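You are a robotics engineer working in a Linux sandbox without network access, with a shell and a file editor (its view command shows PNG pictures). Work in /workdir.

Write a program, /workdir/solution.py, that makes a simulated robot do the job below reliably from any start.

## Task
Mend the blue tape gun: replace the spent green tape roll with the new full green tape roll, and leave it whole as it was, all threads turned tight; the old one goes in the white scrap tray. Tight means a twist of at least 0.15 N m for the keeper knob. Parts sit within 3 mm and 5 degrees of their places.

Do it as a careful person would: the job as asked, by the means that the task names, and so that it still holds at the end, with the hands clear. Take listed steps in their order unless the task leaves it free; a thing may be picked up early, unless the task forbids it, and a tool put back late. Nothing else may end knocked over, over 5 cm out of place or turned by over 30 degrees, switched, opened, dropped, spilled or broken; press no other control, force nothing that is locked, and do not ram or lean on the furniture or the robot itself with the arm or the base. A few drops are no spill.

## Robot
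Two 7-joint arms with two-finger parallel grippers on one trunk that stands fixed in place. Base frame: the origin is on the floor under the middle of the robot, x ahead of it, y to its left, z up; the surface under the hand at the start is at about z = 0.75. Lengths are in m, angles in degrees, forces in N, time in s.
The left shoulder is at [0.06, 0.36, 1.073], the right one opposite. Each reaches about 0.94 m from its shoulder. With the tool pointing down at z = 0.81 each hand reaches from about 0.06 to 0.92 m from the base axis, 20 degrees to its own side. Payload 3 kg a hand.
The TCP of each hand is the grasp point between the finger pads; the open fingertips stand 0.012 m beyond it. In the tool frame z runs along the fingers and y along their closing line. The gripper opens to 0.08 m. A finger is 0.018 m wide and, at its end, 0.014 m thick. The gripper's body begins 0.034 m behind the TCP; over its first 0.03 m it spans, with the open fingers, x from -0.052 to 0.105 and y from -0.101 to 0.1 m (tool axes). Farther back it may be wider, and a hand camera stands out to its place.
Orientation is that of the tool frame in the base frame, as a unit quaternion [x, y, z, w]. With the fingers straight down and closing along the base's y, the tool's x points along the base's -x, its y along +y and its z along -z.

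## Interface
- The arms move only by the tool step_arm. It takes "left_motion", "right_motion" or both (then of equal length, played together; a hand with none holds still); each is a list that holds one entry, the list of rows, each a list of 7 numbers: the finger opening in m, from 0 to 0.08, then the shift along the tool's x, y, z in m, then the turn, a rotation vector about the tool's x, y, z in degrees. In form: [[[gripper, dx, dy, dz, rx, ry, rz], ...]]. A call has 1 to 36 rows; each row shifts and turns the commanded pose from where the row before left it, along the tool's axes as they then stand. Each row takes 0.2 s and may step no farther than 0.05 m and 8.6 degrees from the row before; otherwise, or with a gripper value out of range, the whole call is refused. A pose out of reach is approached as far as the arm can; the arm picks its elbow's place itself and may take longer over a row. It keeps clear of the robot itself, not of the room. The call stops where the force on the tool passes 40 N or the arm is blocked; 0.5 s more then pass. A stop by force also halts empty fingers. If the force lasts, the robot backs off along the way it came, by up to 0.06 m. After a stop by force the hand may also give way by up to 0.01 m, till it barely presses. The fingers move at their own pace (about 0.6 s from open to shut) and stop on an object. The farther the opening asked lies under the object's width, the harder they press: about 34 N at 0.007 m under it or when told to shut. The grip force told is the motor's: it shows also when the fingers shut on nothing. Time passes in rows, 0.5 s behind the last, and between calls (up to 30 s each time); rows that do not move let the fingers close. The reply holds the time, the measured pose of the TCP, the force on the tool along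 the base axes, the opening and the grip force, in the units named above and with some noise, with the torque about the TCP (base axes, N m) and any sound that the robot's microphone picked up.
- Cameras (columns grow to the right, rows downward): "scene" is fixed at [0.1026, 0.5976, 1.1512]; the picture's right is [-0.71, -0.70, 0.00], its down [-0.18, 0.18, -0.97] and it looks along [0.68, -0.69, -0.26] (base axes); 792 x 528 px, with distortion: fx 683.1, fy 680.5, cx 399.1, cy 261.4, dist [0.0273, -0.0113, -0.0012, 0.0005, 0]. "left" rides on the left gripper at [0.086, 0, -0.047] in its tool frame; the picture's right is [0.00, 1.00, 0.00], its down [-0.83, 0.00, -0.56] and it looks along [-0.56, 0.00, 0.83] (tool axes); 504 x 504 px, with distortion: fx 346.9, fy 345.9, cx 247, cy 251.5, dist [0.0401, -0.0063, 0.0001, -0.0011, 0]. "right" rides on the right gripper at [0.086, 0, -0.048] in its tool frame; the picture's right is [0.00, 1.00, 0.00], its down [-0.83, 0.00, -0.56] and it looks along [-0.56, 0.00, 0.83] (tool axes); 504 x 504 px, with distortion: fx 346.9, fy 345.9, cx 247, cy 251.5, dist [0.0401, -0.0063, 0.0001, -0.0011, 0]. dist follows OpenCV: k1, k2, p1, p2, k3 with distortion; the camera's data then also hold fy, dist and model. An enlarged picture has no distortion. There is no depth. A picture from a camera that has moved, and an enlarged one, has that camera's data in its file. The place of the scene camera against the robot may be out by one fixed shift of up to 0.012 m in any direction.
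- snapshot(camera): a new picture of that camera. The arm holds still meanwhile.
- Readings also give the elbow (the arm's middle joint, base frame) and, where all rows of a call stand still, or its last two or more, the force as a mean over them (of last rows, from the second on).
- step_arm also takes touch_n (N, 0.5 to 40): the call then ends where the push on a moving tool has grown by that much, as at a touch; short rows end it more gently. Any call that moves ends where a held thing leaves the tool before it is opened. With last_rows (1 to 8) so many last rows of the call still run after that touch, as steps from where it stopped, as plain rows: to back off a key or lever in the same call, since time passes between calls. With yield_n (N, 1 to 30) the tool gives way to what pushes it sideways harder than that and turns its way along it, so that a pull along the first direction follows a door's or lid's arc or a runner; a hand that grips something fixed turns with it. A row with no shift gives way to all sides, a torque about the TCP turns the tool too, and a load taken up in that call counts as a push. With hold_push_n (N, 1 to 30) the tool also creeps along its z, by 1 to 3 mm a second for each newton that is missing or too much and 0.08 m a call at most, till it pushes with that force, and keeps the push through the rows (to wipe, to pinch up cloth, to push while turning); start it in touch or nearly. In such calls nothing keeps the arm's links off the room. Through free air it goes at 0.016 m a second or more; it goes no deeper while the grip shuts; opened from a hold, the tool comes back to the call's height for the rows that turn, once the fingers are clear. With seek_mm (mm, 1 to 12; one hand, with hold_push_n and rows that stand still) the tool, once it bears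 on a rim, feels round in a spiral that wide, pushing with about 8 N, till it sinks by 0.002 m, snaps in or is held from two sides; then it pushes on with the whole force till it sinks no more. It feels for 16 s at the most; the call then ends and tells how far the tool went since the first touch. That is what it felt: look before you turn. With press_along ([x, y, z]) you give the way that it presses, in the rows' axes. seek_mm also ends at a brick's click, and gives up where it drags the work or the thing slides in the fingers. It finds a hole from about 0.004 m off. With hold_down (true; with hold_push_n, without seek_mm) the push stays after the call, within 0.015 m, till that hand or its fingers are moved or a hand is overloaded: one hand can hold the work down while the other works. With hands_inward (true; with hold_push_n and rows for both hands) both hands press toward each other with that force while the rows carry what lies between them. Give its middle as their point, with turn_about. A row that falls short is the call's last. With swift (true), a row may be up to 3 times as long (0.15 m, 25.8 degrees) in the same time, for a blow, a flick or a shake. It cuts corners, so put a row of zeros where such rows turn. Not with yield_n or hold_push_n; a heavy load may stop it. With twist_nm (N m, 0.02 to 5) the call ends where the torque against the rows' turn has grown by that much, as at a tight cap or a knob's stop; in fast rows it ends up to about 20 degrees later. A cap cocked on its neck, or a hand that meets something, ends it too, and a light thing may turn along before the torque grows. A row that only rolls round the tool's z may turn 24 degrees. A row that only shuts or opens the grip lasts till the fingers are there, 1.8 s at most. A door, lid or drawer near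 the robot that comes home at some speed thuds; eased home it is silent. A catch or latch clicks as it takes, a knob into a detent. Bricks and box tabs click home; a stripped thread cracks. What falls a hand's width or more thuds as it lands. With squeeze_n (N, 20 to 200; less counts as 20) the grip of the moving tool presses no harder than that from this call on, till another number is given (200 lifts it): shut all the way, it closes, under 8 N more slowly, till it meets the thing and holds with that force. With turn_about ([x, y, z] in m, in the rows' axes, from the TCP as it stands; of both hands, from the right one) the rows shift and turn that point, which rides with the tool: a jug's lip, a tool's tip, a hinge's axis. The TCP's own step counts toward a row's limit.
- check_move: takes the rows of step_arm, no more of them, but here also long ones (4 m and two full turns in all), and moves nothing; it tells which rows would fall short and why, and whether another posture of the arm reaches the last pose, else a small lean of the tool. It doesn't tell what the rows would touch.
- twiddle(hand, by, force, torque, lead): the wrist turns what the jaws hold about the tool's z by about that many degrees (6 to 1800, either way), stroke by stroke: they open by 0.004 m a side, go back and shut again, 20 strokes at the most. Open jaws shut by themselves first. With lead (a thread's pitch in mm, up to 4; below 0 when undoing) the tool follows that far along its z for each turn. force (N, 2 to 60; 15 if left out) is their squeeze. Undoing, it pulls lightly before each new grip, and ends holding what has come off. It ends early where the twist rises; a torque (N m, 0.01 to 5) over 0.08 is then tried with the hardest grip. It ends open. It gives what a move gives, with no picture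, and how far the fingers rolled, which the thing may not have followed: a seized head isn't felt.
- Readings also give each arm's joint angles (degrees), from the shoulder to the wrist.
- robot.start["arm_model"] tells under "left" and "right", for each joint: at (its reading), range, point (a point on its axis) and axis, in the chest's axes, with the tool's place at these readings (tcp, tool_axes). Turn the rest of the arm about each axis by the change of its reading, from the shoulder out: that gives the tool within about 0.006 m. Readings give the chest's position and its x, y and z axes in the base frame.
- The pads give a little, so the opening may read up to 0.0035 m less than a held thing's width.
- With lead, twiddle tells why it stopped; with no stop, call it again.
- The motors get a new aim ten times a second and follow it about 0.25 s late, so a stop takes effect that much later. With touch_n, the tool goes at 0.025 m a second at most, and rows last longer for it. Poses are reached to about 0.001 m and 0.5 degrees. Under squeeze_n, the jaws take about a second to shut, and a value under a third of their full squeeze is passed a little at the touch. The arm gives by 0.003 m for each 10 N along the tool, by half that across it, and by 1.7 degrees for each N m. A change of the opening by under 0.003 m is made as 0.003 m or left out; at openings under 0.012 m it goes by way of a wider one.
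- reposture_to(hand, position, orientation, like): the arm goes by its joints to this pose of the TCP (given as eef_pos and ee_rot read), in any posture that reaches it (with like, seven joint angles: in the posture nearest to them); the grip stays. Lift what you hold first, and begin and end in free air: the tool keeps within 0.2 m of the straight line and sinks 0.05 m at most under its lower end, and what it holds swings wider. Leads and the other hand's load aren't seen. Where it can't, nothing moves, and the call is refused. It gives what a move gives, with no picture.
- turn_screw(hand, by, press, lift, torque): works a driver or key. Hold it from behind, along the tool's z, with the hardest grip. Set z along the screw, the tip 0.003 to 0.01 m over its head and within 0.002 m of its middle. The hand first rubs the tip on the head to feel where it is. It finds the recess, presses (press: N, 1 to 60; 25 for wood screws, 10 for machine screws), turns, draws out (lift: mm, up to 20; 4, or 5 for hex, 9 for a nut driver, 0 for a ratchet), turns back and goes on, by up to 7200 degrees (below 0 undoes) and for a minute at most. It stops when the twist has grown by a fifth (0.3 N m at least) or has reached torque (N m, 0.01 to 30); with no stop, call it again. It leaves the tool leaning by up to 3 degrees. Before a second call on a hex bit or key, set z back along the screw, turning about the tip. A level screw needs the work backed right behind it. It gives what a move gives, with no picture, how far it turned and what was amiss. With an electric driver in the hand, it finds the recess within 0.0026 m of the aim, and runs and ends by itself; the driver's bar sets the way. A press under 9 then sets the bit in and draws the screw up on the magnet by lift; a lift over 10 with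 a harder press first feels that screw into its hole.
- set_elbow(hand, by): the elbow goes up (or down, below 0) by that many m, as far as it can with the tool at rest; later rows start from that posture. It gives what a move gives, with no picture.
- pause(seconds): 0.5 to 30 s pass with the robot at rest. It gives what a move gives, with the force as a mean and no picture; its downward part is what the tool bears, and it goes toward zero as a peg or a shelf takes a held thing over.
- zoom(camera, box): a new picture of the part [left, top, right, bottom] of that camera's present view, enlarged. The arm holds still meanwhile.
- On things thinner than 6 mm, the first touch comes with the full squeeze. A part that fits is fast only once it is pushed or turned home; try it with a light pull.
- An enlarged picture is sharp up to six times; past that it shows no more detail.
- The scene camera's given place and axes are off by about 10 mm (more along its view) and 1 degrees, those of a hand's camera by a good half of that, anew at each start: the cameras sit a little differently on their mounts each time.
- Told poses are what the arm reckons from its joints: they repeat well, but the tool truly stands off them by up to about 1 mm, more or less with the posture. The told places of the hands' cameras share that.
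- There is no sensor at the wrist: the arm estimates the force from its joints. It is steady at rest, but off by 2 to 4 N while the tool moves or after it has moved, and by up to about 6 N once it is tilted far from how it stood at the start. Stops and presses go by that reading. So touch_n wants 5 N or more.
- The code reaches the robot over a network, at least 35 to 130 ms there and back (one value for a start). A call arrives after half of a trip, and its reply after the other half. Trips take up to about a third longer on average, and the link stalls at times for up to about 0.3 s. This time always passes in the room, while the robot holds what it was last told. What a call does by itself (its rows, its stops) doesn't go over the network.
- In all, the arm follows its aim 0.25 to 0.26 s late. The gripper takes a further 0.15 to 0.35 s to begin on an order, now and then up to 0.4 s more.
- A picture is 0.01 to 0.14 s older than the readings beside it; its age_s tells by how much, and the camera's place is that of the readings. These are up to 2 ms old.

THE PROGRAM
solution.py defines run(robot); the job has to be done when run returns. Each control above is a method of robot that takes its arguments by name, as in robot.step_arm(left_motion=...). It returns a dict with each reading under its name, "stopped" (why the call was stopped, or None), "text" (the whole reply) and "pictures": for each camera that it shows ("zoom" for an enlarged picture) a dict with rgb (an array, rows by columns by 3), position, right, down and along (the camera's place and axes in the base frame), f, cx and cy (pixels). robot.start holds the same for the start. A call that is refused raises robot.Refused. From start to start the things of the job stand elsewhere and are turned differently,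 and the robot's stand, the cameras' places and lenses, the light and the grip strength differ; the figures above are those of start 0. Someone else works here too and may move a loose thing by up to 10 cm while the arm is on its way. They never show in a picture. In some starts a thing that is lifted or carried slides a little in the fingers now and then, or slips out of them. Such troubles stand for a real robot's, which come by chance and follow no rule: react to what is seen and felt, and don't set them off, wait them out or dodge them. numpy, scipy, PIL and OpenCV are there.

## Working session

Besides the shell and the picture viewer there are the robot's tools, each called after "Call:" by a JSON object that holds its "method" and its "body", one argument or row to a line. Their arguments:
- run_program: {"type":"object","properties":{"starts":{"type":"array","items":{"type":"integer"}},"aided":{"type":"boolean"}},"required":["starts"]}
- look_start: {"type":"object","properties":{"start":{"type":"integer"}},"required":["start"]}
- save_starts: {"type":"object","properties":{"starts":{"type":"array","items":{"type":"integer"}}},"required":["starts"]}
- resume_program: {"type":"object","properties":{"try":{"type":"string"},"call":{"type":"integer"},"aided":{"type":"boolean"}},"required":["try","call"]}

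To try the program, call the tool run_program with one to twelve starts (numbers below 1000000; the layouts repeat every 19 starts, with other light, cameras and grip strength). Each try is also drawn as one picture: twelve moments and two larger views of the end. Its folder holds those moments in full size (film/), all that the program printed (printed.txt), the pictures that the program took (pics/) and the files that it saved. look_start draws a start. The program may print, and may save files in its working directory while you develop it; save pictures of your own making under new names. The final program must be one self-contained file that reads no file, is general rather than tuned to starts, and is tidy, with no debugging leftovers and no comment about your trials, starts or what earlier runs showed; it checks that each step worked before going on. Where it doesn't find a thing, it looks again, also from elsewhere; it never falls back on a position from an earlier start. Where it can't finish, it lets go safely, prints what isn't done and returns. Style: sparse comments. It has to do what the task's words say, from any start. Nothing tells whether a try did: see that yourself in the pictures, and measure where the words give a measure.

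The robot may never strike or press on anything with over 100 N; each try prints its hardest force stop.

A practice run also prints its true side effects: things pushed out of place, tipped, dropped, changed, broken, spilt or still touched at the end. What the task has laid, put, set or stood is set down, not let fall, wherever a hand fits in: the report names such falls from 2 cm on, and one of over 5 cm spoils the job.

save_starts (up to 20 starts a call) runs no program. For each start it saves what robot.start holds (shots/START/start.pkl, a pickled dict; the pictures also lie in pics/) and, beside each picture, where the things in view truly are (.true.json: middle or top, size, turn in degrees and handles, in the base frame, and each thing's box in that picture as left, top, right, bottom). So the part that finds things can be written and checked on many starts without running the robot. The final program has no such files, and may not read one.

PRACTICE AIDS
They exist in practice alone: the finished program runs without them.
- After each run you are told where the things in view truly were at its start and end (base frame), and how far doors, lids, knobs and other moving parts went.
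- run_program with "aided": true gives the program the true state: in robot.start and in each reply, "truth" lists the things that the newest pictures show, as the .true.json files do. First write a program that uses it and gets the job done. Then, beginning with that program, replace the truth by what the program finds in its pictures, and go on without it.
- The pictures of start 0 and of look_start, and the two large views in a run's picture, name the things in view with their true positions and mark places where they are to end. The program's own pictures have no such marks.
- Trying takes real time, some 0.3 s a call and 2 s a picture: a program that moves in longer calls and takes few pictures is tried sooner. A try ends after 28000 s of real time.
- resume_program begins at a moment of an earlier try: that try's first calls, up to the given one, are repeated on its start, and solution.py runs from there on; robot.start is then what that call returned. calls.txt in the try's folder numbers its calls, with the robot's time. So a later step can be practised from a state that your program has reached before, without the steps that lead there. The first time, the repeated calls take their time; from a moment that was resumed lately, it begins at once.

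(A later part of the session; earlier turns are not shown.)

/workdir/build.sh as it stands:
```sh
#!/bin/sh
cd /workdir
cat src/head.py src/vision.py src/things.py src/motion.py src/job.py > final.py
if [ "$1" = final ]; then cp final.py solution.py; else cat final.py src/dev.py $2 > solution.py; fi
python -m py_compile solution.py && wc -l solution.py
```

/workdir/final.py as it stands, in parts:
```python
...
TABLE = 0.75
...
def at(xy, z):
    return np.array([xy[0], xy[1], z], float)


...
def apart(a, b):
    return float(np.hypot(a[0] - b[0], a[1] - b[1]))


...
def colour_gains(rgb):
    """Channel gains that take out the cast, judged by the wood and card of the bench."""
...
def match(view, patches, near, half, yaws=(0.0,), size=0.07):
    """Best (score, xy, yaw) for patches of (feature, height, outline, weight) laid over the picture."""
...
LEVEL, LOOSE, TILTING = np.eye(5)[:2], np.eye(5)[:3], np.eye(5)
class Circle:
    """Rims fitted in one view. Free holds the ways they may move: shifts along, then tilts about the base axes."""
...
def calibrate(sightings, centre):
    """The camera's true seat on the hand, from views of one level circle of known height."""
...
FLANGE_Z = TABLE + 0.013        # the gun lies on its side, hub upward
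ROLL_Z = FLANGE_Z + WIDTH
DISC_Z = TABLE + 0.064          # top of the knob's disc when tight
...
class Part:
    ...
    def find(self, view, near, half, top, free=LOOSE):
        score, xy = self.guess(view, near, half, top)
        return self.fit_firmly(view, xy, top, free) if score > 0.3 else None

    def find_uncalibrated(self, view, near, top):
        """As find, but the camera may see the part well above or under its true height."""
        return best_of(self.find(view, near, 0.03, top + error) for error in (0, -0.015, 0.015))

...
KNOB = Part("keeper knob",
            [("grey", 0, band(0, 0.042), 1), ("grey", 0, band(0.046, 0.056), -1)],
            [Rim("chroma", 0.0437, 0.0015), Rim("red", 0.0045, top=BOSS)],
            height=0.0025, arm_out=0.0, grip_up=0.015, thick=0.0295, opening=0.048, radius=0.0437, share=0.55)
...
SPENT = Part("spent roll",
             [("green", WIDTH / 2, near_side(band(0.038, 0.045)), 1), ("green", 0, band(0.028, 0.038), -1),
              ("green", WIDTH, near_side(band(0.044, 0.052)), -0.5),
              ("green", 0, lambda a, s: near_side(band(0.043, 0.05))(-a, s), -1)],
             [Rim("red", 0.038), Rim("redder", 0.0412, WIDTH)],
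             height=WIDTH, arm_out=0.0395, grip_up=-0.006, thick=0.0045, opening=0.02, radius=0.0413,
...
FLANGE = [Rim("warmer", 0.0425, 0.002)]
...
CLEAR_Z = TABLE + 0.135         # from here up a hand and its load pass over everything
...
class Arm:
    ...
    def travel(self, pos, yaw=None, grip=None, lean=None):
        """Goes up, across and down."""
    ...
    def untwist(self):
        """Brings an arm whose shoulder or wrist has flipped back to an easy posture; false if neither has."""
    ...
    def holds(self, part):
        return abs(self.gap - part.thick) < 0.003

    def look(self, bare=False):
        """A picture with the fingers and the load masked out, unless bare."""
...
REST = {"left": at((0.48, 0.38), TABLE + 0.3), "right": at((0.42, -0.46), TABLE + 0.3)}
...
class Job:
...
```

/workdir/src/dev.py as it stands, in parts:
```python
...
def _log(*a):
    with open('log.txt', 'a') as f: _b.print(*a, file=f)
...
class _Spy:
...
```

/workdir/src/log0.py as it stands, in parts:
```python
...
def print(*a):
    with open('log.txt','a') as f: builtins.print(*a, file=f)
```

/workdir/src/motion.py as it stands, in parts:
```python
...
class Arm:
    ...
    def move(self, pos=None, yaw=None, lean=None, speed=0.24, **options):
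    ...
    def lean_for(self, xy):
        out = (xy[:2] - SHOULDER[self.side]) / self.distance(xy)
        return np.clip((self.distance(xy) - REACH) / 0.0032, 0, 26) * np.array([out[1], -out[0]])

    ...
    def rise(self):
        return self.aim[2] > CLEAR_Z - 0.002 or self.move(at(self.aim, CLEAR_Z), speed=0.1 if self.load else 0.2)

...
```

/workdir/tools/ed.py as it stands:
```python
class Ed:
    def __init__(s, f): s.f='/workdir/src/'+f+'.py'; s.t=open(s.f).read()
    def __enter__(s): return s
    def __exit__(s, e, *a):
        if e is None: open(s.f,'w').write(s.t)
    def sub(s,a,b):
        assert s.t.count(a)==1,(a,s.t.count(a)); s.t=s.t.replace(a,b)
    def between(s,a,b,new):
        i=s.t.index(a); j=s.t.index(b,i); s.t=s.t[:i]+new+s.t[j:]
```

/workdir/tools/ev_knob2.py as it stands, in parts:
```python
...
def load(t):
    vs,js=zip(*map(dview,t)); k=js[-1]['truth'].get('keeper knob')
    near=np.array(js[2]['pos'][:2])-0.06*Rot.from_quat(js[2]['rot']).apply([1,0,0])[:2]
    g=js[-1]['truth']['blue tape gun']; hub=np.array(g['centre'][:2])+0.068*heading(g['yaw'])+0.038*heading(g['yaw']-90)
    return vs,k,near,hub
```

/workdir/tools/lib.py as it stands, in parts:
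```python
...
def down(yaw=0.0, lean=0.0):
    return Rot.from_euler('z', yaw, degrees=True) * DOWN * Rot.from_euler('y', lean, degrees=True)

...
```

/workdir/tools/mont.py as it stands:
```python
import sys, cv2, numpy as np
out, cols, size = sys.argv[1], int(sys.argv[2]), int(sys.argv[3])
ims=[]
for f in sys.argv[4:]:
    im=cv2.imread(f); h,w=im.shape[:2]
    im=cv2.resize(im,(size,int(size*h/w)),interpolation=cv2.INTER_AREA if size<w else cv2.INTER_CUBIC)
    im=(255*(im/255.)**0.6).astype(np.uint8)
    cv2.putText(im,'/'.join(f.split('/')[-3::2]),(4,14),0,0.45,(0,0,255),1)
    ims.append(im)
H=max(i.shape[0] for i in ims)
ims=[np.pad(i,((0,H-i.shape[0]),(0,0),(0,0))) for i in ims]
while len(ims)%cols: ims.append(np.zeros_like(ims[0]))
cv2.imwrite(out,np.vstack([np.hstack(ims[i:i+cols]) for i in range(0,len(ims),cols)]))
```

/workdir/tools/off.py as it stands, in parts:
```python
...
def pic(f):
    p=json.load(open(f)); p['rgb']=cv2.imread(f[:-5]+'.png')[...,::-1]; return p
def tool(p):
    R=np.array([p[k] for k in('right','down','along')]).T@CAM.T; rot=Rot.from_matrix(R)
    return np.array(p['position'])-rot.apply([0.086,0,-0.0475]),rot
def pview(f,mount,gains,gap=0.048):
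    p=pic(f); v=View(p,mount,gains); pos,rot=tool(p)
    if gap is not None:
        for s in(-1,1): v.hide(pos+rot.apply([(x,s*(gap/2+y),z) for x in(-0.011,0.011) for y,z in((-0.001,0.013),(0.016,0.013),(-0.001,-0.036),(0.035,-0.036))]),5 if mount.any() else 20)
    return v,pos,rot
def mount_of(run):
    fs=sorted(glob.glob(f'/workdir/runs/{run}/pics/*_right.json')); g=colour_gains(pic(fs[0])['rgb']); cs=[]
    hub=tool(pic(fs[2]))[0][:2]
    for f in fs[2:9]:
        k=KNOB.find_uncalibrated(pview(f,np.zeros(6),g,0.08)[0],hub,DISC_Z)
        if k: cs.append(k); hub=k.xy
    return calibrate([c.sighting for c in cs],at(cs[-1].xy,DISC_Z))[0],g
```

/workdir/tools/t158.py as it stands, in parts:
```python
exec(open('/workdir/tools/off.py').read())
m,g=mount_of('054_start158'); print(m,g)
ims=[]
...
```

View /workdir/view/f158b.png

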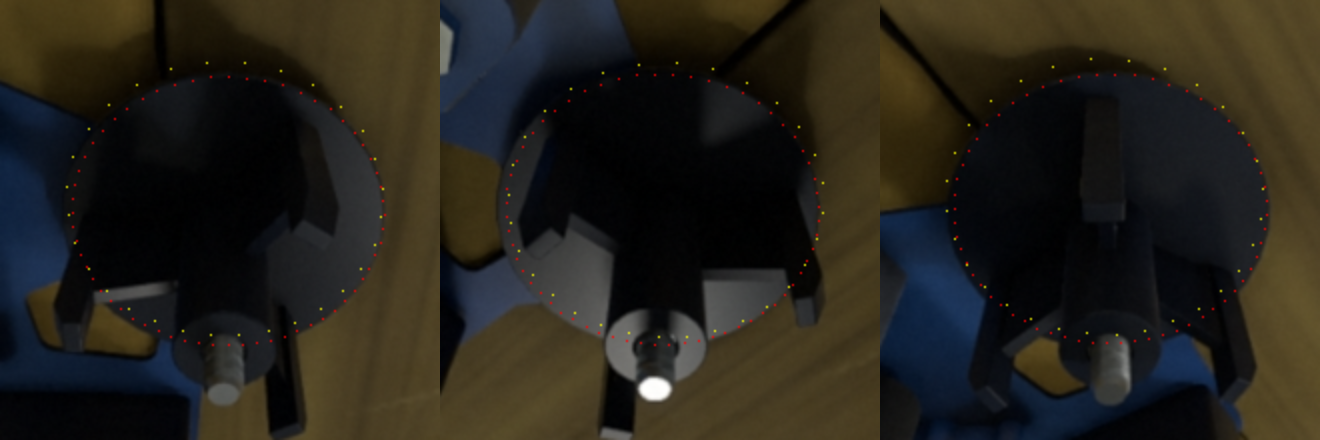

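```bash
cd /workdir && cat > tools/t158b.py <<'EOF'
exec(open('/workdir/tools/off.py').read())
run='054_start158'
fs=sorted(glob.glob(f'/workdir/runs/{run}/pics/*_right.json')); g=colour_gains(pic(fs[0])['rgb']); cs=[]
hub=tool(pic(fs[2]))[0][:2]
for f in fs[2:9]:
    k=KNOB.find_uncalibrated(pview(f,np.zeros(6),g,0.08)[0],hub,DISC_Z)
    print(f[-14:],k and (k.centre,round(k.share,2)))
    if k: cs.append(k); hub=k.xy
m,mis=calibrate([c.sighting for c in cs],at(cs[-1].xy,DISC_Z)); print(m,mis)
for f in fs[2:9]+[f'/workdir/runs/{run}/pics/{n:03d}_right.json' for n in (41,47,54,61)]:
    v,pos,rot=pview(f,m,g,0.08 if f in fs[2:9] else 0.048)
    k=KNOB.find(v,np.array([0.622,-0.246]),0.03,DISC_Z+0.002); print(f[-14:],k and (k.centre,round(k.share,2)))
for n in (80,84,86):
    v,pos,rot=pview(f'/workdir/runs/{run}/pics/{n:03d}_right.json',m,g,0.048 if n==80 else 0.02)
    k=SPENT.find(v,np.array([0.617,-0.249]),0.03,ROLL_Z); print(n,k and (k.centre,round(k.share,2)))
print({k:v for k,v in json.load(open(fs[2])).items()})
EOF
python tools/t158b.py | sed 's/np.float64//g'
```

```text
006_right.json (array([ 0.6306, -0.2486,  0.8106]), (0.82))
008_right.json (array([ 0.6309, -0.2485,  0.8113]), (0.85))
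011_right.json (array([ 0.6305, -0.2484,  0.8103]), (0.86))
014_right.json (array([ 0.6308, -0.2485,  0.8106]), (0.86))
017_right.json (array([ 0.625 , -0.2372,  0.8102]), (0.9))
020_right.json (array([ 0.6131, -0.241 ,  0.8098]), (0.99))
024_right.json (array([ 0.6131, -0.2397,  0.8107]), (0.99))
[ 0.0018 -0.005  -0.0082  0.0041  0.0036  0.0067] 0.00021614237408416762
006_right.json (array([ 0.621 , -0.2458,  0.8141]), (0.88))
008_right.json (array([ 0.6212, -0.246 ,  0.8142]), (0.9))
011_right.json (array([ 0.6212, -0.2458,  0.8144]), (0.86))
014_right.json (array([ 0.6216, -0.2464,  0.8141]), (0.86))
017_right.json (array([ 0.6212, -0.246 ,  0.8138]), (0.9))
020_right.json (array([ 0.6209, -0.246 ,  0.8133]), (0.98))
024_right.json (array([ 0.6211, -0.2456,  0.8141]), (0.98))
041_right.json (array([ 0.6225, -0.2447,  0.8177]), (0.89))
047_right.json (array([ 0.6208, -0.2455,  0.8143]), (0.88))
054_right.json (array([ 0.6198, -0.2466,  0.817 ]), (0.88))
061_right.json (array([ 0.6167, -0.2489,  0.8202]), (0.85))
80 (array([ 0.6173, -0.2479,  0.8156]), (0.92))
84 (array([ 0.6168, -0.2484,  0.8154]), (0.9))
86 (array([ 0.6169, -0.2478,  0.8153]), (0.7))
{'position': [0.5414, -0.2517, 1.0167], 'right': [-0.0129, 0.9999, -0.0027], 'down': [0.826, 0.0122, 0.5635], 'along': [0.5635, 0.005, -0.8261], 'f': 346.9, 'cx': 247.0, 'cy': 251.5, 'fy': 345.9, 'dist': [0.0401, -0.0063, 0.0001, -0.0011, 0], 'model': 'radial', 'age_s': 0.022}
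```

```bash
cd /workdir && sed -n '20,70p' runs/054_start158/calls.txt | awk '{printf "%s@%s %s; ",$1,$2,substr($4,1,4)}'; echo; ls runs/054_start158/pics | grep png | sed -n '10,22p' | tr '\n' ' '; python tools/mont.py view/f158.png 3 430 runs/054_start158/pics/{041,047,054,061,080,142}_right.png
```

```text
20@24.4 snap; 21@29.9 step; 22@30.0 snap; 23@32.2 step; 24@32.3 snap; 25@34.8 step; 26@38.4 step; 27@39.2 step; 28@42.1 step; 29@45.1 step; 30@46.3 step; 31@49.7 step; 32@50.5 step; 33@50.6 snap; 34@52.5 step; 35@57.0 repo; 36@60.4 step; 37@61.1 step; 38@61.2 snap; 39@62.2 step; 40@63.8 step; 41@136.0 twid; 42@141.0 step; 43@141.1 snap; 44@142.0 step; 45@143.6 step; 46@214.9 twid; 47@219.7 step; 48@219.9 snap; 49@220.9 step; 50@222.5 step; 51@261.8 twid; 52@262.9 step; 53@264.8 step; 54@269.6 step; 55@271.8 step; 56@273.9 step; 57@275.9 step; 58@278.4 step; 59@281.8 step; 60@281.8 snap; 61@284.7 step; 62@284.8 snap; 63@288.2 step; 64@289.1 step; 65@289.1 snap; 66@290.1 step; 67@291.1 step; 68@291.2 snap; 69@292.4 step; 70@292.4 snap; 
020_right.png 024_right.png 027_right.png 029_right.png 041_right.png 047_right.png 054_right.png 061_right.png 075_right.png 077_right.png 080_right.png 084_right.png 086_right.png 
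```

View /workdir/view/f158.png

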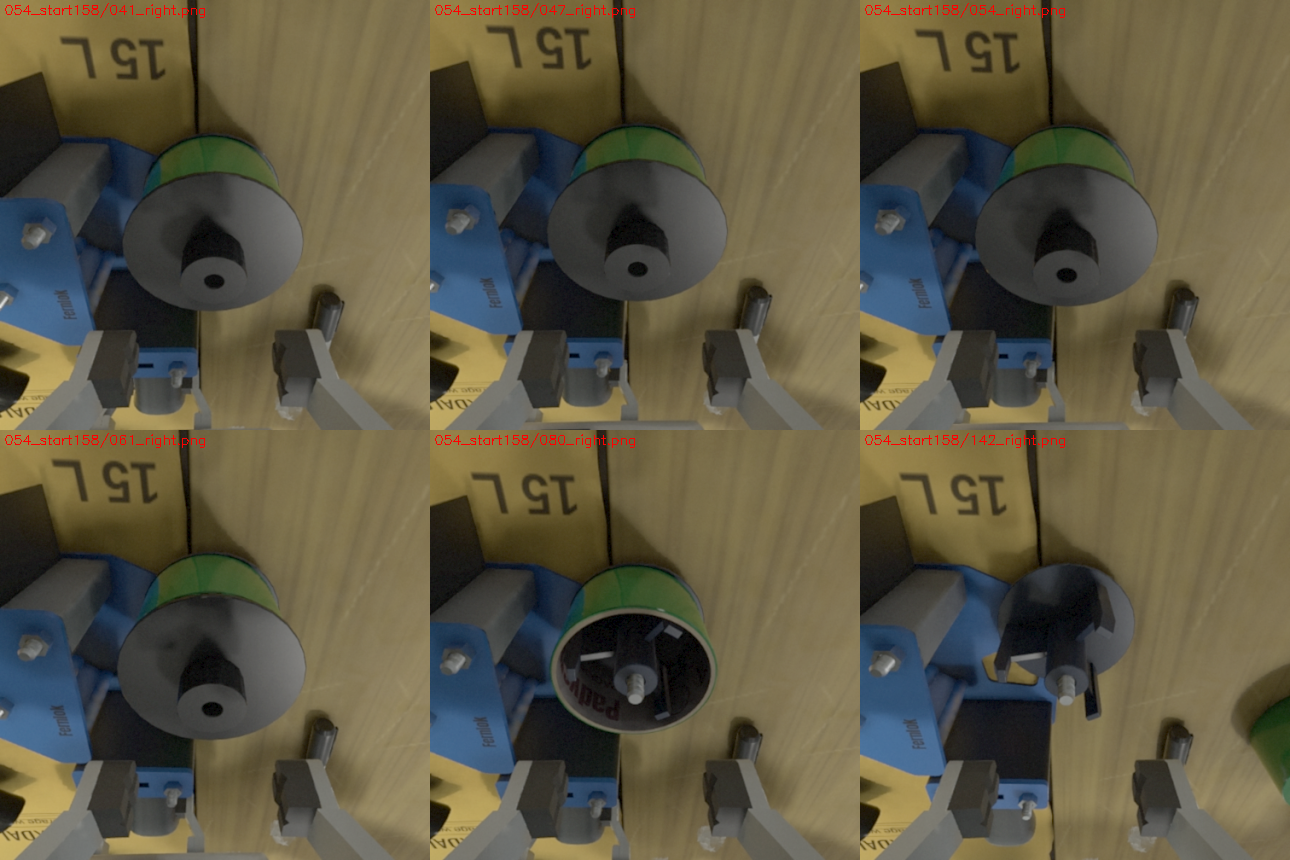

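```bash
cd /workdir && cat > exp/s158.py <<'EOF'
def run(robot):
    spy = _Spy(robot); job = Job(spy)
    job.right.mount, job.right.gains = np.array([0.0018,-0.005,-0.0082,0.0041,0.0036,0.0067]), np.array([0.9669,1,1.0706])
    job.hub, job.forward = np.array([0.6165, -0.2475]), -2.0
    arm = job.right
    def measure():
        arm.travel(at(job.hub, CLEAR_Z - 0.01), job.forward + 90, KNOB.opening)
        v = arm.look()
        Circle(v, FLANGE, at(job.hub, FLANGE_Z), LEVEL, 0.008); Circle(v, FLANGE, at(job.hub, FLANGE_Z), LOOSE, 0.008)
    measure()
    _log('untwist', arm.untwist())
    measure()
    arm.travel(REST['right'], yaw=0.0)
    measure()
    arm.travel(at((0.374, -0.144), TABLE + 0.3), yaw=0.0)
    measure()
    arm.untwist()
    arm.travel(at((0.373, -0.283), TABLE + 0.3), yaw=0.0)
    measure()
EOF
./build.sh dev exp/s158.py
```

```text
1329 solution.py
```

Call:
{"method": "resume_program", "body": {
  "try": "054_start158",
  "call": 120
}}

```text
start 158: the program ran to its end; ended at 424 s after 22 calls; force stops 0; side effects: none; picture: runs/055_start158/film.png
truly, at the start (base frame, m): blue tape gun middle [0.66, -0.178, 0.792], turned -90.0 degrees; full green tape roll middle [0.753, 0.175, 0.774], turned 50.0 degrees; keeper knob middle [0.622, -0.246, 0.822], turned -90.0 degrees; spent green tape roll middle [0.622, -0.246, 0.787], turned -90.0 degrees; white scrap tray top [0.572, -0.461, 0.754], turned -111.0 degrees; white scrap tray middle [0.572, -0.461, 0.767], turned -111.0 degrees; ball of used tape middle [0.582, 0.125, 0.762], turned -40.0 degrees; ball of used tape middle [0.528, 0.035, 0.762], turned 10.0 degrees; ball of used tape middle [0.502, 0.185, 0.762], turned -90.0 degrees; empty tape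 core middle [0.538, 0.29, 0.774], turned -50.0 degrees; marker pen middle [0.515, -0.08, 0.759], turned -86.0 degrees
truly, at the end (base frame, m): blue tape gun middle [0.656, -0.183, 0.792], turned -92.0 degrees; full green tape roll middle [0.406, -0.144, 0.774], turned 51.0 degrees; keeper knob middle [0.404, -0.285, 0.76], turned -160.0 degrees; spent green tape roll middle [0.578, -0.459, 0.778], turned -92.0 degrees; marker pen middle [0.515, -0.08, 0.759], turned -86.0 degrees; white scrap tray middle [0.572, -0.461, 0.767], turned -111.0 degrees; tape middle [0.865, -0.208, 0.781], turned to 0.0 degrees (shut 0.0, open 75.0); tape middle [0.87, -0.197, 0.781], turned to 0.0 degrees (shut 0.0, open 75.0); tape middle [0.877, -0.187, 0.781], turned to 0.0 degrees (shut 0.0, open 75.0); empty tape core middle [0.538, 0.29, 0.774], turned -50.0 degrees; tape gun brake nut middle [0.907, -0.219, 0.801], turned to 0.0 degrees (shut 0.0, open 180.0); nearly used up tape roll middle [0.907, -0.219, 0.782], turned -90.0 degrees; tape gun hub middle [0.907, -0.219, 0.775], turned to -0.0 degrees (shut 0.0, open 360.0); tape gun middle [0.881, -0.121, 0.78], turned -48.0 degrees; spare tape roll middle [0.888, -0.374, 0.774], turned -90.0 degrees; ball of used tape middle [0.528, 0.035, 0.762], turned 10.0 degrees
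truly, parts that move: tape turns from 0 (shut) to 75 (open) degrees: 0 at the start, 0 to 0 on the way, 0 at the end; tape turns from 0 (shut) to 75 (open) degrees: 0 at the start, 0 to 0 on the way, 0 at the end; tape turns from 0 (shut) to 75 (open) degrees: 0 at the start, 0 to 0 on the way, 0 at the end; tape turns from 0 (shut) to 75 (open) degrees: 0 at the start, 0 to 0 on the way, 0 at the end; tape turns from 0 (shut) to 75 (open) degrees: 0 at the start, 0 to 0 on the way, 0 at the end; tape gun brake nut turns from 0 (shut) to 180 (open) degrees: 0 at the start, 0 to 0 on the way, 0 at the end; tape gun hub turns from 0 (shut) to 360 (open) degrees: -0 at the start, -0 to -0 on the way, -0 at the end; tape turns from 0 (shut) to 75 (open) degrees: 0 at the start, 0 to 0 on the way, 0 at the end
```

```bash
cd /workdir && cut -c1-150 runs/055_start158/log.txt | sed 's/ F \[.*gap [0-9.]* [0-9.]*//'; python - <<'EOF'
import pickle,glob
f=sorted(glob.glob('/workdir/shots/*/start.pkl'))[0]
s=pickle.load(open(f,'rb'))
for j in s['arm_model']['right']['joints'] if 'joints' in s['arm_model']['right'] else s['arm_model']['right'].items(): print(j)
EOF
```

```text
  1 r step t=387.7 [ 0.6165 -0.2473  0.8749] J-117,-32,128,122,37,44,-102   []
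  2 look right [] 
         circle warmer [ 0.6156 -0.2459  0.763 ] share 0.40 slant 0.0
         circle warmer [ 0.6164 -0.2473  0.7671] share 0.63 slant 0.0
  3 r step t=389.9 [ 0.6158 -0.2473  1.0001] J-105,-19,113,119,21,55,-92   []
  4 r repo t=393.9 [ 0.6598 -0.3597  1.05  ] J-1,10,1,109,0,61,-0 {'position': [0.6599999999999999, -0.36, 1.
untwist True
  5 r step t=397.3 [ 0.6173 -0.2486  0.8835] J-1,19,12,124,-7,38,-71   []
  6 r step t=398.1 [ 0.6171 -0.2486  0.8741] J-1,21,12,124,-8,37,-71   []
  7 look right [] 
         circle warmer [ 0.6144 -0.2486  0.763 ] share 0.62 slant 0.0
         circle warmer [ 0.6145 -0.2488  0.7634] share 0.61 slant 0.0
  8 r step t=399.1 [ 0.617  -0.2487  0.8841] J-1,19,12,124,-7,38,-71   []
  9 r step t=402.5 [ 0.4196 -0.4595  1.0502] J-17,-30,2,151,1,58,-16   []
 10 r step t=405.9 [ 0.6172 -0.2485  0.8837] J0,19,11,123,-6,38,-72   []
 11 r step t=406.7 [ 0.6171 -0.248   0.8743] J0,20,11,124,-7,36,-72   []
 12 look right [] 
         circle warmer [ 0.6144 -0.2485  0.763 ] share 0.62 slant 0.0
         circle warmer [ 0.6145 -0.2486  0.7633] share 0.58 slant 0.0
 13 r step t=407.7 [ 0.6168 -0.248   0.8844] J0,19,11,124,-6,38,-72   []
 14 r step t=411.1 [ 0.375  -0.1437  1.049 ] J10,-30,23,150,13,59,24   []
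 15 r step t=414.5 [ 0.6173 -0.2482  0.8838] J1,19,10,123,-6,38,-73   []
 16 r step t=415.3 [ 0.6175 -0.2488  0.8739] J2,20,10,123,-6,37,-72   []
 17 look right [] 
         circle warmer [ 0.6145 -0.2485  0.763 ] share 0.64 slant 0.0
         circle warmer [ 0.6145 -0.2486  0.7632] share 0.61 slant 0.0
 18 r step t=416.3 [ 0.6172 -0.2484  0.8838] J1,19,10,123,-6,38,-72   []
 19 r step t=419.7 [ 0.3729 -0.2825  1.0496] J-1,-42,14,159,10,62,6   []
 20 r step t=423.1 [ 0.6175 -0.2483  0.8841] J2,19,10,123,-6,38,-72   []
 21 r step t=423.9 [ 0.6173 -0.2484  0.8744] J2,20,10,123,-6,37,-72   []
 22 look right [] 
         circle warmer [ 0.6144 -0.2485  0.763 ] share 0.64 slant 0.0
         circle warmer [ 0.6144 -0.2486  0.7632] share 0.64 slant 0.0
('at', [12.53, -12.48, 7.1, 132.56, 1.77, 59.87, 18.57])
('range', [[-164.0, 164.0], [-99.0, 99.0], [-164.0, 164.0], [6.0, 174.0], [-164.0, 164.0], [-33.0, 179.0], [-209.0, 119.0]])
('point', [[0.06, -0.36, 0.0], [0.06, -0.36, 0.0], [-0.0067, -0.3748, 0.3085], [0.0692, -0.3475, 0.3262], [0.4223, -0.2262, 0.2046], [0.4223, -0.2262, 0.2046], [0.5057, -0.1982, 0.0975]])
('axis', [[0.0, 0.0, 1.0], [-0.2169, 0.9762, 0.0], [-0.2109, -0.0469, 0.9764], [-0.3331, 0.9425, -0.0267], [0.8196, 0.2754, -0.5025], [-0.3185, 0.9479, -0.0001], [-0.0005, -0.0002, -1.0]])
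('slides', [False, False, False, False, False, False, False])
('tcp', [0.5057, -0.1982, -0.0025])
('tool_axes', [[-1.0, 0.0, 0.0005], [0.0, 1.0, -0.0002], [-0.0005, -0.0002, -1.0]])
```

```bash
cd /workdir && python - <<'EOF'
import glob,re,collections,numpy as np
rows=[]
for f in sorted(glob.glob('runs/0[345]*/log.txt')):
    last={}
    for l in open(f):
        m=re.match(r'\s*\d+ ([lr]) (\w+) t=.* J([-\d,]+) .*\[([\w/]*)\]$',l)
        if m:
            J=list(map(int,m[3].split(','))); rows.append((f[5:-8],m[1],m[2],J,m[4]))
for side in 'rl':
    a=np.array([r[3] for r in rows if r[1]==side]); print(side,len(a))
    print(' |J1|',np.histogram(abs(a[:,0]),[0,20,40,50,60,70,80,90,110,180])[0])
    print(' |J5|',np.histogram(abs(a[:,4]),[0,20,40,50,60,70,80,90,110,180])[0],' J6<5',(a[:,5]<5).sum())
c=collections.defaultdict(set)
for r in rows:
    if abs(r[3][0])>55 or abs(r[3][4])>80: c[r[0],r[1]].add((r[4].split('/')[-1],r[3][0]//10*10,r[3][4]//10*10))
for k,v in c.items(): print(k,len(v),sorted(v)[:5])
EOF
```

```text
r 4270
 |J1| [2944  770  167   98   58   31   21   56  125]
 |J5| [1882 1670  413  160  107   22   16    0    0]  J6<5 13
l 1255
 |J1| [985 263   7   0   0   0   0   0   0]
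 |J5| [1139  116    0    0    0    0    0    0    0]  J6<5 0
('030_start109', 'r') 36 [('arm_for', -140, -50), ('carry', -120, -30), ('carry', -90, -60), ('find_room', -110, -20), ('grip_knob', -140, 20)]
('032_start109', 'r') 28 [('arm_for', -140, -50), ('carry', -80, -40), ('carry', -70, -60), ('carry', -60, -60), ('grip_knob', -120, 10)]
('032_start111', 'r') 27 [('arm_for', -80, 30), ('carry', -130, 10), ('carry', -60, -30), ('grip_knob', -130, 10), ('let_go', -140, 50)]
('033_start113', 'r') 5 [('pick', -70, -20), ('pick', -60, -30), ('search', -70, 20), ('study', -70, 40), ('study', -60, 10)]
('033_start116', 'r') 11 [('carry', -70, -30), ('let_go', -70, -30), ('pick', -80, -40), ('pick', -80, -30), ('pick', -70, -40)]
('033_start117', 'r') 2 [('search', -70, 10), ('study', -70, -20)]
('035_start121', 'r') 1 [('steady_gun', -60, -20)]
('043_start116', 'r') 3 [('pick_askew', -60, -40), ('pick_askew', -60, -10), ('pick_askew', 0, 80)]
('044_start121', 'r') 1 [('tighten', 70, 50)]
('046_start132', 'r') 7 [('carry', -60, -20), ('let_go', -60, -20), ('pick', -70, -30), ('search', -70, 20), ('study', -70, 10)]
('046_start135', 'r') 11 [('carry', -70, -40), ('let_go', -70, -40), ('search', -150, -40), ('search', -130, -20), ('search', -120, -30)]
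('046_start136', 'r') 2 [('search', -70, 10), ('study', -70, -30)]
('046_start139', 'r') 33 [('arm_for', -80, 30), ('carry', -140, 20), ('carry', -130, 10), ('carry', -110, 30), ('let_go', -140, 50)]
('046_start140', 'r') 21 [('arm_for', -140, -50), ('carry', -80, -40), ('carry', -70, -60), ('let_go', -80, -40), ('let_go', -60, -60)]
('051_start151', 'r') 34 [('carry', -100, 30), ('carry', -60, -20), ('let_go', -110, 40), ('let_go', -100, 30), ('let_go', -80, -20)]
('052_start151', 'r') 9 [('pick', -70, -40), ('pick', -60, -40), ('search', -70, -20), ('search', -70, 20), ('study', -70, -40)]
('055_start158', 'r') 2 [('', -120, 30), ('', -110, 20)]
```

```bash
cd /workdir && cat > /tmp/e3.py <<'EOF'
import sys; sys.path.insert(0,'tools')
from ed import Ed
with Ed('motion') as e:
    e.between('    def travel(self','        self.move(at(self.aim, TABLE + 0.25))','''    def travel(self, pos, yaw=None, grip=None, lean=None):
        """Goes up, across and down."""
        close, over = apart(pos, self.aim) <= 0.012, at(pos, max(pos[2], CLEAR_Z))
        if not (close or self.rise()):
            return False
        self.grip = self.grip if grip is None else grip
        turned = self.yaw if yaw is None else yaw, self.lean_for(pos) if lean is None else lean
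        speed = 0.16 if self.load else 0.24
        arrived = self.move(pos if close else over, *turned, speed)
        if self.untwist():
            arrived = self.move(over, *turned, speed)
        return arrived and (self.aim[2] == pos[2] or self.move(pos))

    def untwist(self):
        """Undoes a flipped shoulder or wrist, with which the tool stands off its told pose; false if there is none."""
        swing, pitch, _, _, roll, bend, _ = self.joints
        if abs(swing) < (60 if abs(pitch) > 15 else 120) and abs(roll) < 90 and bend > 5:
            return False
''')
    e.sub('        self.move(at(self.aim, TABLE + 0.25))','        self.move(at(self.aim, max(self.aim[2], TABLE + 0.25)), speed=0.16)')
with Ed('job') as e:
    e.sub('            self.right.untwist()\n','')
EOF
python /tmp/e3.py && sed -n '/def travel/,/def lower/p' src/motion.py && awk 'length>120{print FILENAME": "FNR}' src/{head,vision,things,motion,job}.py
```

```text
    def travel(self, pos, yaw=None, grip=None, lean=None):
        """Goes up, across and down."""
        close, over = apart(pos, self.aim) <= 0.012, at(pos, max(pos[2], CLEAR_Z))
        if not (close or self.rise()):
            return False
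        self.grip = self.grip if grip is None else grip
        turned = self.yaw if yaw is None else yaw, self.lean_for(pos) if lean is None else lean
        speed = 0.16 if self.load else 0.24
        arrived = self.move(pos if close else over, *turned, speed)
        if self.untwist():
            arrived = self.move(over, *turned, speed)
        return arrived and (self.aim[2] == pos[2] or self.move(pos))

    def untwist(self):
        """Undoes a flipped shoulder or wrist, with which the tool stands off its told pose; false if there is none."""
        swing, pitch, _, _, roll, bend, _ = self.joints
        if abs(swing) < (60 if abs(pitch) > 15 else 120) and abs(roll) < 90 and bend > 5:
            return False
        self.move(at(self.aim, max(self.aim[2], TABLE + 0.25)), speed=0.16)
        place = at(SHOULDER[self.side] + (0.6, 0), TABLE + 0.3)
        try:
            self.note(self.robot.reposture_to(hand=self.side, position=place.tolist(),
                                              orientation=DOWN.as_quat().tolist(), like=EASY_POSTURE))
        except self.robot.Refused:
            return False
        self.sync()
        return True

    def lower(self, z, touch=6):
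```

```bash
cd /workdir && cat > /tmp/e4.py <<'EOF'
import sys; sys.path.insert(0,'tools')
from ed import Ed
with Ed('motion') as e:
    e.sub('        if self.untwist():\n','        if (self.load is None or self.holds(self.load)) and self.untwist():\n')
EOF
python /tmp/e4.py && ./build.sh dev
```

```text
1312 solution.py
```

Call:
{"method": "run_program", "body": {
  "starts": [158,109,111,139,140,135]
}}

```text
start 158: the program ran to its end; ended at 667 s after 223 calls; force stops 0; side effects: none; picture: runs/056_start158/film.png
truly, at the start (base frame, m): blue tape gun middle [0.66, -0.178, 0.792], turned -90.0 degrees; full green tape roll middle [0.753, 0.175, 0.774], turned 50.0 degrees; keeper knob middle [0.622, -0.246, 0.822], turned -90.0 degrees; spent green tape roll middle [0.622, -0.246, 0.787], turned -90.0 degrees; white scrap tray top [0.572, -0.461, 0.754], turned -111.0 degrees; white scrap tray middle [0.572, -0.461, 0.767], turned -111.0 degrees; ball of used tape middle [0.582, 0.125, 0.762], turned -40.0 degrees; ball of used tape middle [0.528, 0.035, 0.762], turned 10.0 degrees; ball of used tape middle [0.502, 0.185, 0.762], turned -90.0 degrees; empty tape core middle [0.538, 0.29, 0.774], turned -50.0 degrees; marker pen middle [0.515, -0.08, 0.759], turned -86.0 degrees
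truly, at the end (base frame, m): blue tape gun middle [0.647, -0.184, 0.792], turned -95.0 degrees; full green tape roll middle [0.604, -0.249, 0.787], turned 17.0 degrees; keeper knob middle [0.604, -0.248, 0.822], turned -139.0 degrees; spent green tape roll middle [0.579, -0.459, 0.778], turned -93.0 degrees; empty tape core middle [0.538, 0.29, 0.774], turned -50.0 degrees; white scrap tray middle [0.572, -0.461, 0.767], turned -111.0 degrees; half used brown tape roll middle [0.547, 0.545, 0.774], turned -90.0 degrees; ball of used tape middle [0.502, 0.185, 0.762], turned -90.0 degrees; ball of used tape middle [0.582, 0.125, 0.762], turned -40.0 degrees
truly, parts that move: tape turns from 0 (shut) to 75 (open) degrees: 0 at the start, 0 to 0 on the way, 0 at the end; tape turns from 0 (shut) to 75 (open) degrees: 0 at the start, 0 to 0 on the way, 0 at the end; tape turns from 0 (shut) to 75 (open) degrees: 0 at the start, 0 to 0 on the way, 0 at the end; tape turns from 0 (shut) to 75 (open) degrees: 0 at the start, 0 to 0 on the way, 0 at the end; tape turns from 0 (shut) to 75 (open) degrees: 0 at the start, 0 to 0 on the way, 0 at the end; tape turns from 0 (shut) to 75 (open) degrees: 0 at the start, 0 to 0 on the way, 0 at the end; tape turns from 0 (shut) to 75 (open) degrees: 0 at the start, 0 to 0 on the way, 0 at the end; tape gun brake nut turns from 0 (shut) to 180 (open) degrees: 0 at the start, 0 to 0 on the way, 0 at the end

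start 109: the program ran to its end; ended at 684 s after 227 calls; force stops 0; side effects: none; picture: runs/056_start109/film.png
truly, at the start (base frame, m): blue tape gun middle [0.658, -0.141, 0.792], turned -90.0 degrees; full green tape roll middle [0.738, 0.228, 0.774], turned 136.0 degrees; keeper knob middle [0.619, -0.209, 0.822], turned -90.0 degrees; spent green tape roll middle [0.619, -0.209, 0.787], turned -90.0 degrees; white scrap tray top [0.568, -0.386, 0.754], turned -100.0 degrees; ball of used tape middle [0.528, 0.085, 0.762], turned 10.0 degrees; ball of used tape middle [0.582, 0.175, 0.762], turned -40.0 degrees; white scrap tray middle [0.568, -0.386, 0.767], turned -100.0 degrees; ball of used tape middle [0.502, 0.235, 0.762], turned -90.0 degrees; marker pen middle [0.515, -0.03, 0.759], turned -86.0 degrees; empty tape core middle [0.538, 0.34, 0.774], turned -50.0 degrees
truly, at the end (base frame, m): blue tape gun middle [0.649, -0.147, 0.792], turned -95.0 degrees; full green tape roll middle [0.606, -0.211, 0.787], turned 100.0 degrees; keeper knob middle [0.605, -0.211, 0.822], turned -163.0 degrees; spent green tape roll middle [0.575, -0.388, 0.778], turned -91.0 degrees; empty tape core middle [0.538, 0.34, 0.774], turned -50.0 degrees; ball of used tape middle [0.502, 0.235, 0.762], turned -90.0 degrees; white scrap tray middle [0.568, -0.386, 0.767], turned -100.0 degrees; half used brown tape roll middle [0.547, 0.595, 0.774], turned -90.0 degrees; ball of used tape middle [0.582, 0.175, 0.762], turned -40.0 degrees; ball of used tape middle [0.528, 0.085, 0.762], turned 10.0 degrees
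truly, parts that move: tape turns from 0 (shut) to 75 (open) degrees: 0 at the start, 0 to 0 on the way, 0 at the end; tape turns from 0 (shut) to 75 (open) degrees: 0 at the start, 0 to 0 on the way, 0 at the end; tape turns from 0 (shut) to 75 (open) degrees: 0 at the start, 0 to 0 on the way, 0 at the end; tape turns from 0 (shut) to 75 (open) degrees: 0 at the start, 0 to 0 on the way, 0 at the end; tape turns from 0 (shut) to 75 (open) degrees: 0 at the start, 0 to 0 on the way, 0 at the end; tape turns from 0 (shut) to 75 (open) degrees: 0 at the start, 0 to 0 on the way, 0 at the end; tape turns from 0 (shut) to 75 (open) degrees: 0 at the start, 0 to 0 on the way, 0 at the end; tape turns from 0 (shut) to 75 (open) degrees: 0 at the start, 0 to 0 on the way, 0 at the end

start 111: the program ran to its end; ended at 655 s after 206 calls; force stops 0; side effects: none; picture: runs/056_start111/film.png
truly, at the start (base frame, m): blue tape gun middle [0.651, -0.186, 0.792], turned -85.0 degrees; full green tape roll middle [0.774, 0.111, 0.774], turned -158.0 degrees; keeper knob middle [0.62, -0.257, 0.822], turned -85.0 degrees; spent green tape roll middle [0.62, -0.257, 0.787], turned -85.0 degrees; white scrap tray top [0.542, -0.458, 0.754], turned -73.0 degrees; ball of used tape middle [0.528, 0.035, 0.762], turned 10.0 degrees; ball of used tape middle [0.502, 0.185, 0.762], turned -90.0 degrees; white scrap tray middle [0.542, -0.458, 0.767], turned -73.0 degrees; ball of used tape middle [0.582, 0.125, 0.762], turned -40.0 degrees; marker pen middle [0.515, -0.08, 0.759], turned -86.0 degrees; empty tape core middle [0.538, 0.29, 0.774], turned -50.0 degrees
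truly, at the end (base frame, m): blue tape gun middle [0.648, -0.189, 0.792], turned -86.0 degrees; full green tape roll middle [0.616, -0.259, 0.787], turned -179.0 degrees; keeper knob middle [0.615, -0.259, 0.822], turned -172.0 degrees; spent green tape roll middle [0.55, -0.457, 0.778], turned -86.0 degrees; white scrap tray top [0.542, -0.458, 0.754], turned -73.0 degrees; empty tape core middle [0.538, 0.29, 0.774], turned -50.0 degrees; white scrap tray middle [0.542, -0.458, 0.767], turned -73.0 degrees; ball of used tape middle [0.502, 0.185, 0.762], turned -90.0 degrees; ball of used tape middle [0.582, 0.125, 0.762], turned -40.0 degrees
truly, parts that move: tape turns from 0 (shut) to 75 (open) degrees: 0 at the start, 0 to 0 on the way, 0 at the end; tape turns from 0 (shut) to 75 (open) degrees: 0 at the start, 0 to 0 on the way, 0 at the end; tape turns from 0 (shut) to 75 (open) degrees: 0 at the start, 0 to 0 on the way, 0 at the end; tape turns from 0 (shut) to 75 (open) degrees: 0 at the start, 0 to 0 on the way, 0 at the end; tape gun brake nut turns from 0 (shut) to 180 (open) degrees: 0 at the start, 0 to 0 on the way, 0 at the end; tape gun hub turns from 0 (shut) to 360 (open) degrees: -0 at the start, -0 to -0 on the way, -0 at the end; tape turns from 0 (shut) to 75 (open) degrees: 0 at the start, 0 to 0 on the way, 0 at the end; tape turns from 0 (shut) to 75 (open) degrees: 0 at the start, 0 to 0 on the way, 0 at the end

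start 139: the program ran to its end; ended at 689 s after 229 calls; force stops 0; side effects: none; picture: runs/056_start139/film.png
truly, at the start (base frame, m): blue tape gun middle [0.66, -0.178, 0.792], turned -90.0 degrees; full green tape roll middle [0.753, 0.175, 0.774], turned 50.0 degrees; keeper knob middle [0.622, -0.246, 0.822], turned -90.0 degrees; spent green tape roll middle [0.622, -0.246, 0.787], turned -90.0 degrees; white scrap tray top [0.572, -0.461, 0.754], turned -111.0 degrees; ball of used tape middle [0.528, 0.035, 0.762], turned 10.0 degrees; ball of used tape middle [0.582, 0.125, 0.762], turned -40.0 degrees; marker pen middle [0.515, -0.08, 0.759], turned -86.0 degrees; ball of used tape middle [0.502, 0.185, 0.762], turned -90.0 degrees; white scrap tray middle [0.572, -0.461, 0.767], turned -111.0 degrees; empty tape core middle [0.538, 0.29, 0.774], turned -50.0 degrees; tape gun middle [0.881, -0.121, 0.78], turned -48.0 degrees
truly, at the end (base frame, m): blue tape gun middle [0.734, -0.236, 0.792], turned -99.0 degrees; full green tape roll middle [0.686, -0.297, 0.787], turned 8.0 degrees; keeper knob middle [0.686, -0.297, 0.822], turned -176.0 degrees; spent green tape roll middle [0.58, -0.462, 0.778], turned -92.0 degrees; empty tape core middle [0.538, 0.29, 0.774], turned -50.0 degrees; white scrap tray middle [0.572, -0.461, 0.767], turned -111.0 degrees; half used brown tape roll middle [0.547, 0.545, 0.774], turned -90.0 degrees; ball of used tape middle [0.502, 0.185, 0.762], turned -90.0 degrees; ball of used tape middle [0.582, 0.125, 0.762], turned -40.0 degrees
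truly, parts that move: tape turns from 0 (shut) to 75 (open) degrees: 0 at the start, 0 to 0 on the way, 0 at the end; tape turns from 0 (shut) to 75 (open) degrees: 0 at the start, 0 to 0 on the way, 0 at the end; tape turns from 0 (shut) to 75 (open) degrees: 0 at the start, 0 to 0 on the way, 0 at the end; tape turns from 0 (shut) to 75 (open) degrees: 0 at the start, 0 to 0 on the way, 0 at the end; tape turns from 0 (shut) to 75 (open) degrees: 0 at the start, 0 to 0 on the way, 0 at the end; tape turns from 0 (shut) to 75 (open) degrees: 0 at the start, 0 to 0 on the way, 0 at the end; tape turns from 0 (shut) to 75 (open) degrees: 0 at the start, 0 to 0 on the way, 0 at the end; tape turns from 0 (shut) to 75 (open) degrees: 0 at the start, 0 to 0 on the way, 0 at the end

start 140: the program ran to its end; ended at 621 s after 206 calls; force stops 0; side effects: none; picture: runs/056_start140/film.png
truly, at the start (base frame, m): blue tape gun middle [0.655, -0.132, 0.792], turned -89.0 degrees; full green tape roll middle [0.762, 0.247, 0.774], turned 145.0 degrees; keeper knob middle [0.618, -0.2, 0.822], turned -89.0 degrees; spent green tape roll middle [0.618, -0.2, 0.787], turned -89.0 degrees; white scrap tray top [0.566, -0.391, 0.754], turned -75.0 degrees; ball of used tape middle [0.528, 0.085, 0.762], turned 10.0 degrees; ball of used tape middle [0.582, 0.175, 0.762], turned -40.0 degrees; white scrap tray middle [0.566, -0.391, 0.767], turned -75.0 degrees; ball of used tape middle [0.502, 0.235, 0.762], turned -90.0 degrees; marker pen middle [0.515, -0.03, 0.759], turned -86.0 degrees; empty tape core middle [0.538, 0.34, 0.774], turned -50.0 degrees; tape middle [0.843, -0.326, 0.774], turned to 0.0 degrees (shut 0.0, open 75.0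); tape middle [0.845, -0.338, 0.774], turned to 0.0 degrees (shut 0.0, open 75.0); tape middle [0.844, -0.313, 0.774], turned to 0.0 degrees (shut 0.0, open 75.0); tape middle [0.851, -0.349, 0.774], turned to 0.0 degrees (shut 0.0, open 75.0); tape middle [0.857, -0.292, 0.774], turned to 0.0 degrees (shut 0.0, open 75.0)
truly, at the end (base frame, m): blue tape gun middle [0.648, -0.14, 0.792], turned -95.0 degrees; full green tape roll middle [0.604, -0.205, 0.787], turned 106.0 degrees; keeper knob middle [0.604, -0.204, 0.822], turned -160.0 degrees; spent green tape roll middle [0.572, -0.392, 0.778], turned -90.0 degrees; empty tape core middle [0.538, 0.34, 0.774], turned -50.0 degrees; ball of used tape middle [0.502, 0.235, 0.762], turned -90.0 degrees; white scrap tray middle [0.566, -0.391, 0.767], turned -75.0 degrees; half used brown tape roll middle [0.547, 0.595, 0.774], turned -90.0 degrees; ball of used tape middle [0.582, 0.175, 0.762], turned -40.0 degrees; ball of used tape middle [0.528, 0.085, 0.762], turned 10.0 degrees
truly, parts that move: tape turns from 0 (shut) to 75 (open) degrees: 0 at the start, 0 to 0 on the way, 0 at the end; tape turns from 0 (shut) to 75 (open) degrees: 0 at the start, 0 to 0 on the way, 0 at the end; tape turns from 0 (shut) to 75 (open) degrees: 0 at the start, 0 to 0 on the way, 0 at the end; tape turns from 0 (shut) to 75 (open) degrees: 0 at the start, 0 to 0 on the way, 0 at the end; tape turns from 0 (shut) to 75 (open) degrees: 0 at the start, 0 to 0 on the way, 0 at the end; tape turns from 0 (shut) to 75 (open) degrees: 0 at the start, 0 to 0 on the way, 0 at the end; tape turns from 0 (shut) to 75 (open) degrees: 0 at the start, 0 to 0 on the way, 0 at the end; tape turns from 0 (shut) to 75 (open) degrees: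 0 at the start, 0 to 0 on the way, 0 at the end

start 135: the program ran to its end; ended at 674 s after 249 calls; force stops 0; side effects: none; picture: runs/056_start135/film.png
truly, at the start (base frame, m): blue tape gun middle [0.639, -0.027, 0.792], turned -89.0 degrees; full green tape roll middle [0.677, 0.27, 0.774], turned -85.0 degrees; keeper knob middle [0.601, -0.095, 0.822], turned -89.0 degrees; spent green tape roll middle [0.601, -0.095, 0.787], turned -89.0 degrees; white scrap tray top [0.555, -0.298, 0.754], turned -69.0 degrees; ball of used tape middle [0.528, 0.185, 0.762], turned 10.0 degrees; ball of used tape middle [0.582, 0.275, 0.762], turned -40.0 degrees; white scrap tray middle [0.555, -0.298, 0.767], turned -69.0 degrees; ball of used tape middle [0.502, 0.335, 0.762], turned -90.0 degrees; marker pen middle [0.515, 0.07, 0.759], turned -86.0 degrees; empty tape core middle [0.538, 0.44, 0.774], turned -50.0 degrees; tape middle [0.843, -0.226, 0.774], turned to 0.0 degrees (shut 0.0, open 75.0); tape gun middle [0.881, 0.029, 0.78], turned -48.0 degrees; tape middle [0.845, -0.238, 0.774], turned to 0.0 degrees (shut 0.0, open 75.0); tape middle [0.844, -0.213, 0.774], turned to 0.0 degrees (shut 0.0, open 75.0); tape middle [0.851, -0.249, 0.774], turned to 0.0 degrees (shut 0.0, open 75.0)
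truly, at the end (base frame, m): blue tape gun middle [0.631, -0.041, 0.792], turned -94.0 degrees; full green tape roll middle [0.587, -0.107, 0.787], turned -133.0 degrees; keeper knob middle [0.588, -0.106, 0.822], turned -145.0 degrees; spent green tape roll middle [0.559, -0.304, 0.778], turned -95.0 degrees; empty tape core middle [0.538, 0.44, 0.774], turned -50.0 degrees; ball of used tape middle [0.502, 0.335, 0.762], turned -90.0 degrees; ball of used tape middle [0.582, 0.275, 0.762], turned -40.0 degrees; ball of used tape middle [0.528, 0.185, 0.762], turned 10.0 degrees; white scrap tray middle [0.555, -0.298, 0.767], turned -69.0 degrees; marker pen middle [0.515, 0.07, 0.759], turned -86.0 degrees
truly, parts that move: tape turns from 0 (shut) to 75 (open) degrees: 0 at the start, 0 to 0 on the way, 0 at the end; tape turns from 0 (shut) to 75 (open) degrees: 0 at the start, 0 to 0 on the way, 0 at the end; tape turns from 0 (shut) to 75 (open) degrees: 0 at the start, 0 to 0 on the way, 0 at the end; tape turns from 0 (shut) to 75 (open) degrees: 0 at the start, 0 to 0 on the way, 0 at the end; tape turns from 0 (shut) to 75 (open) degrees: 0 at the start, 0 to 0 on the way, 0 at the end; tape turns from 0 (shut) to 75 (open) degrees: 0 at the start, 0 to 0 on the way, 0 at the end; tape turns from 0 (shut) to 75 (open) degrees: 0 at the start, 0 to 0 on the way, 0 at the end; tape turns from 0 (shut) to 75 (open) degrees: 0 at the start, 0 to 0 on the way, 0 at the end
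```

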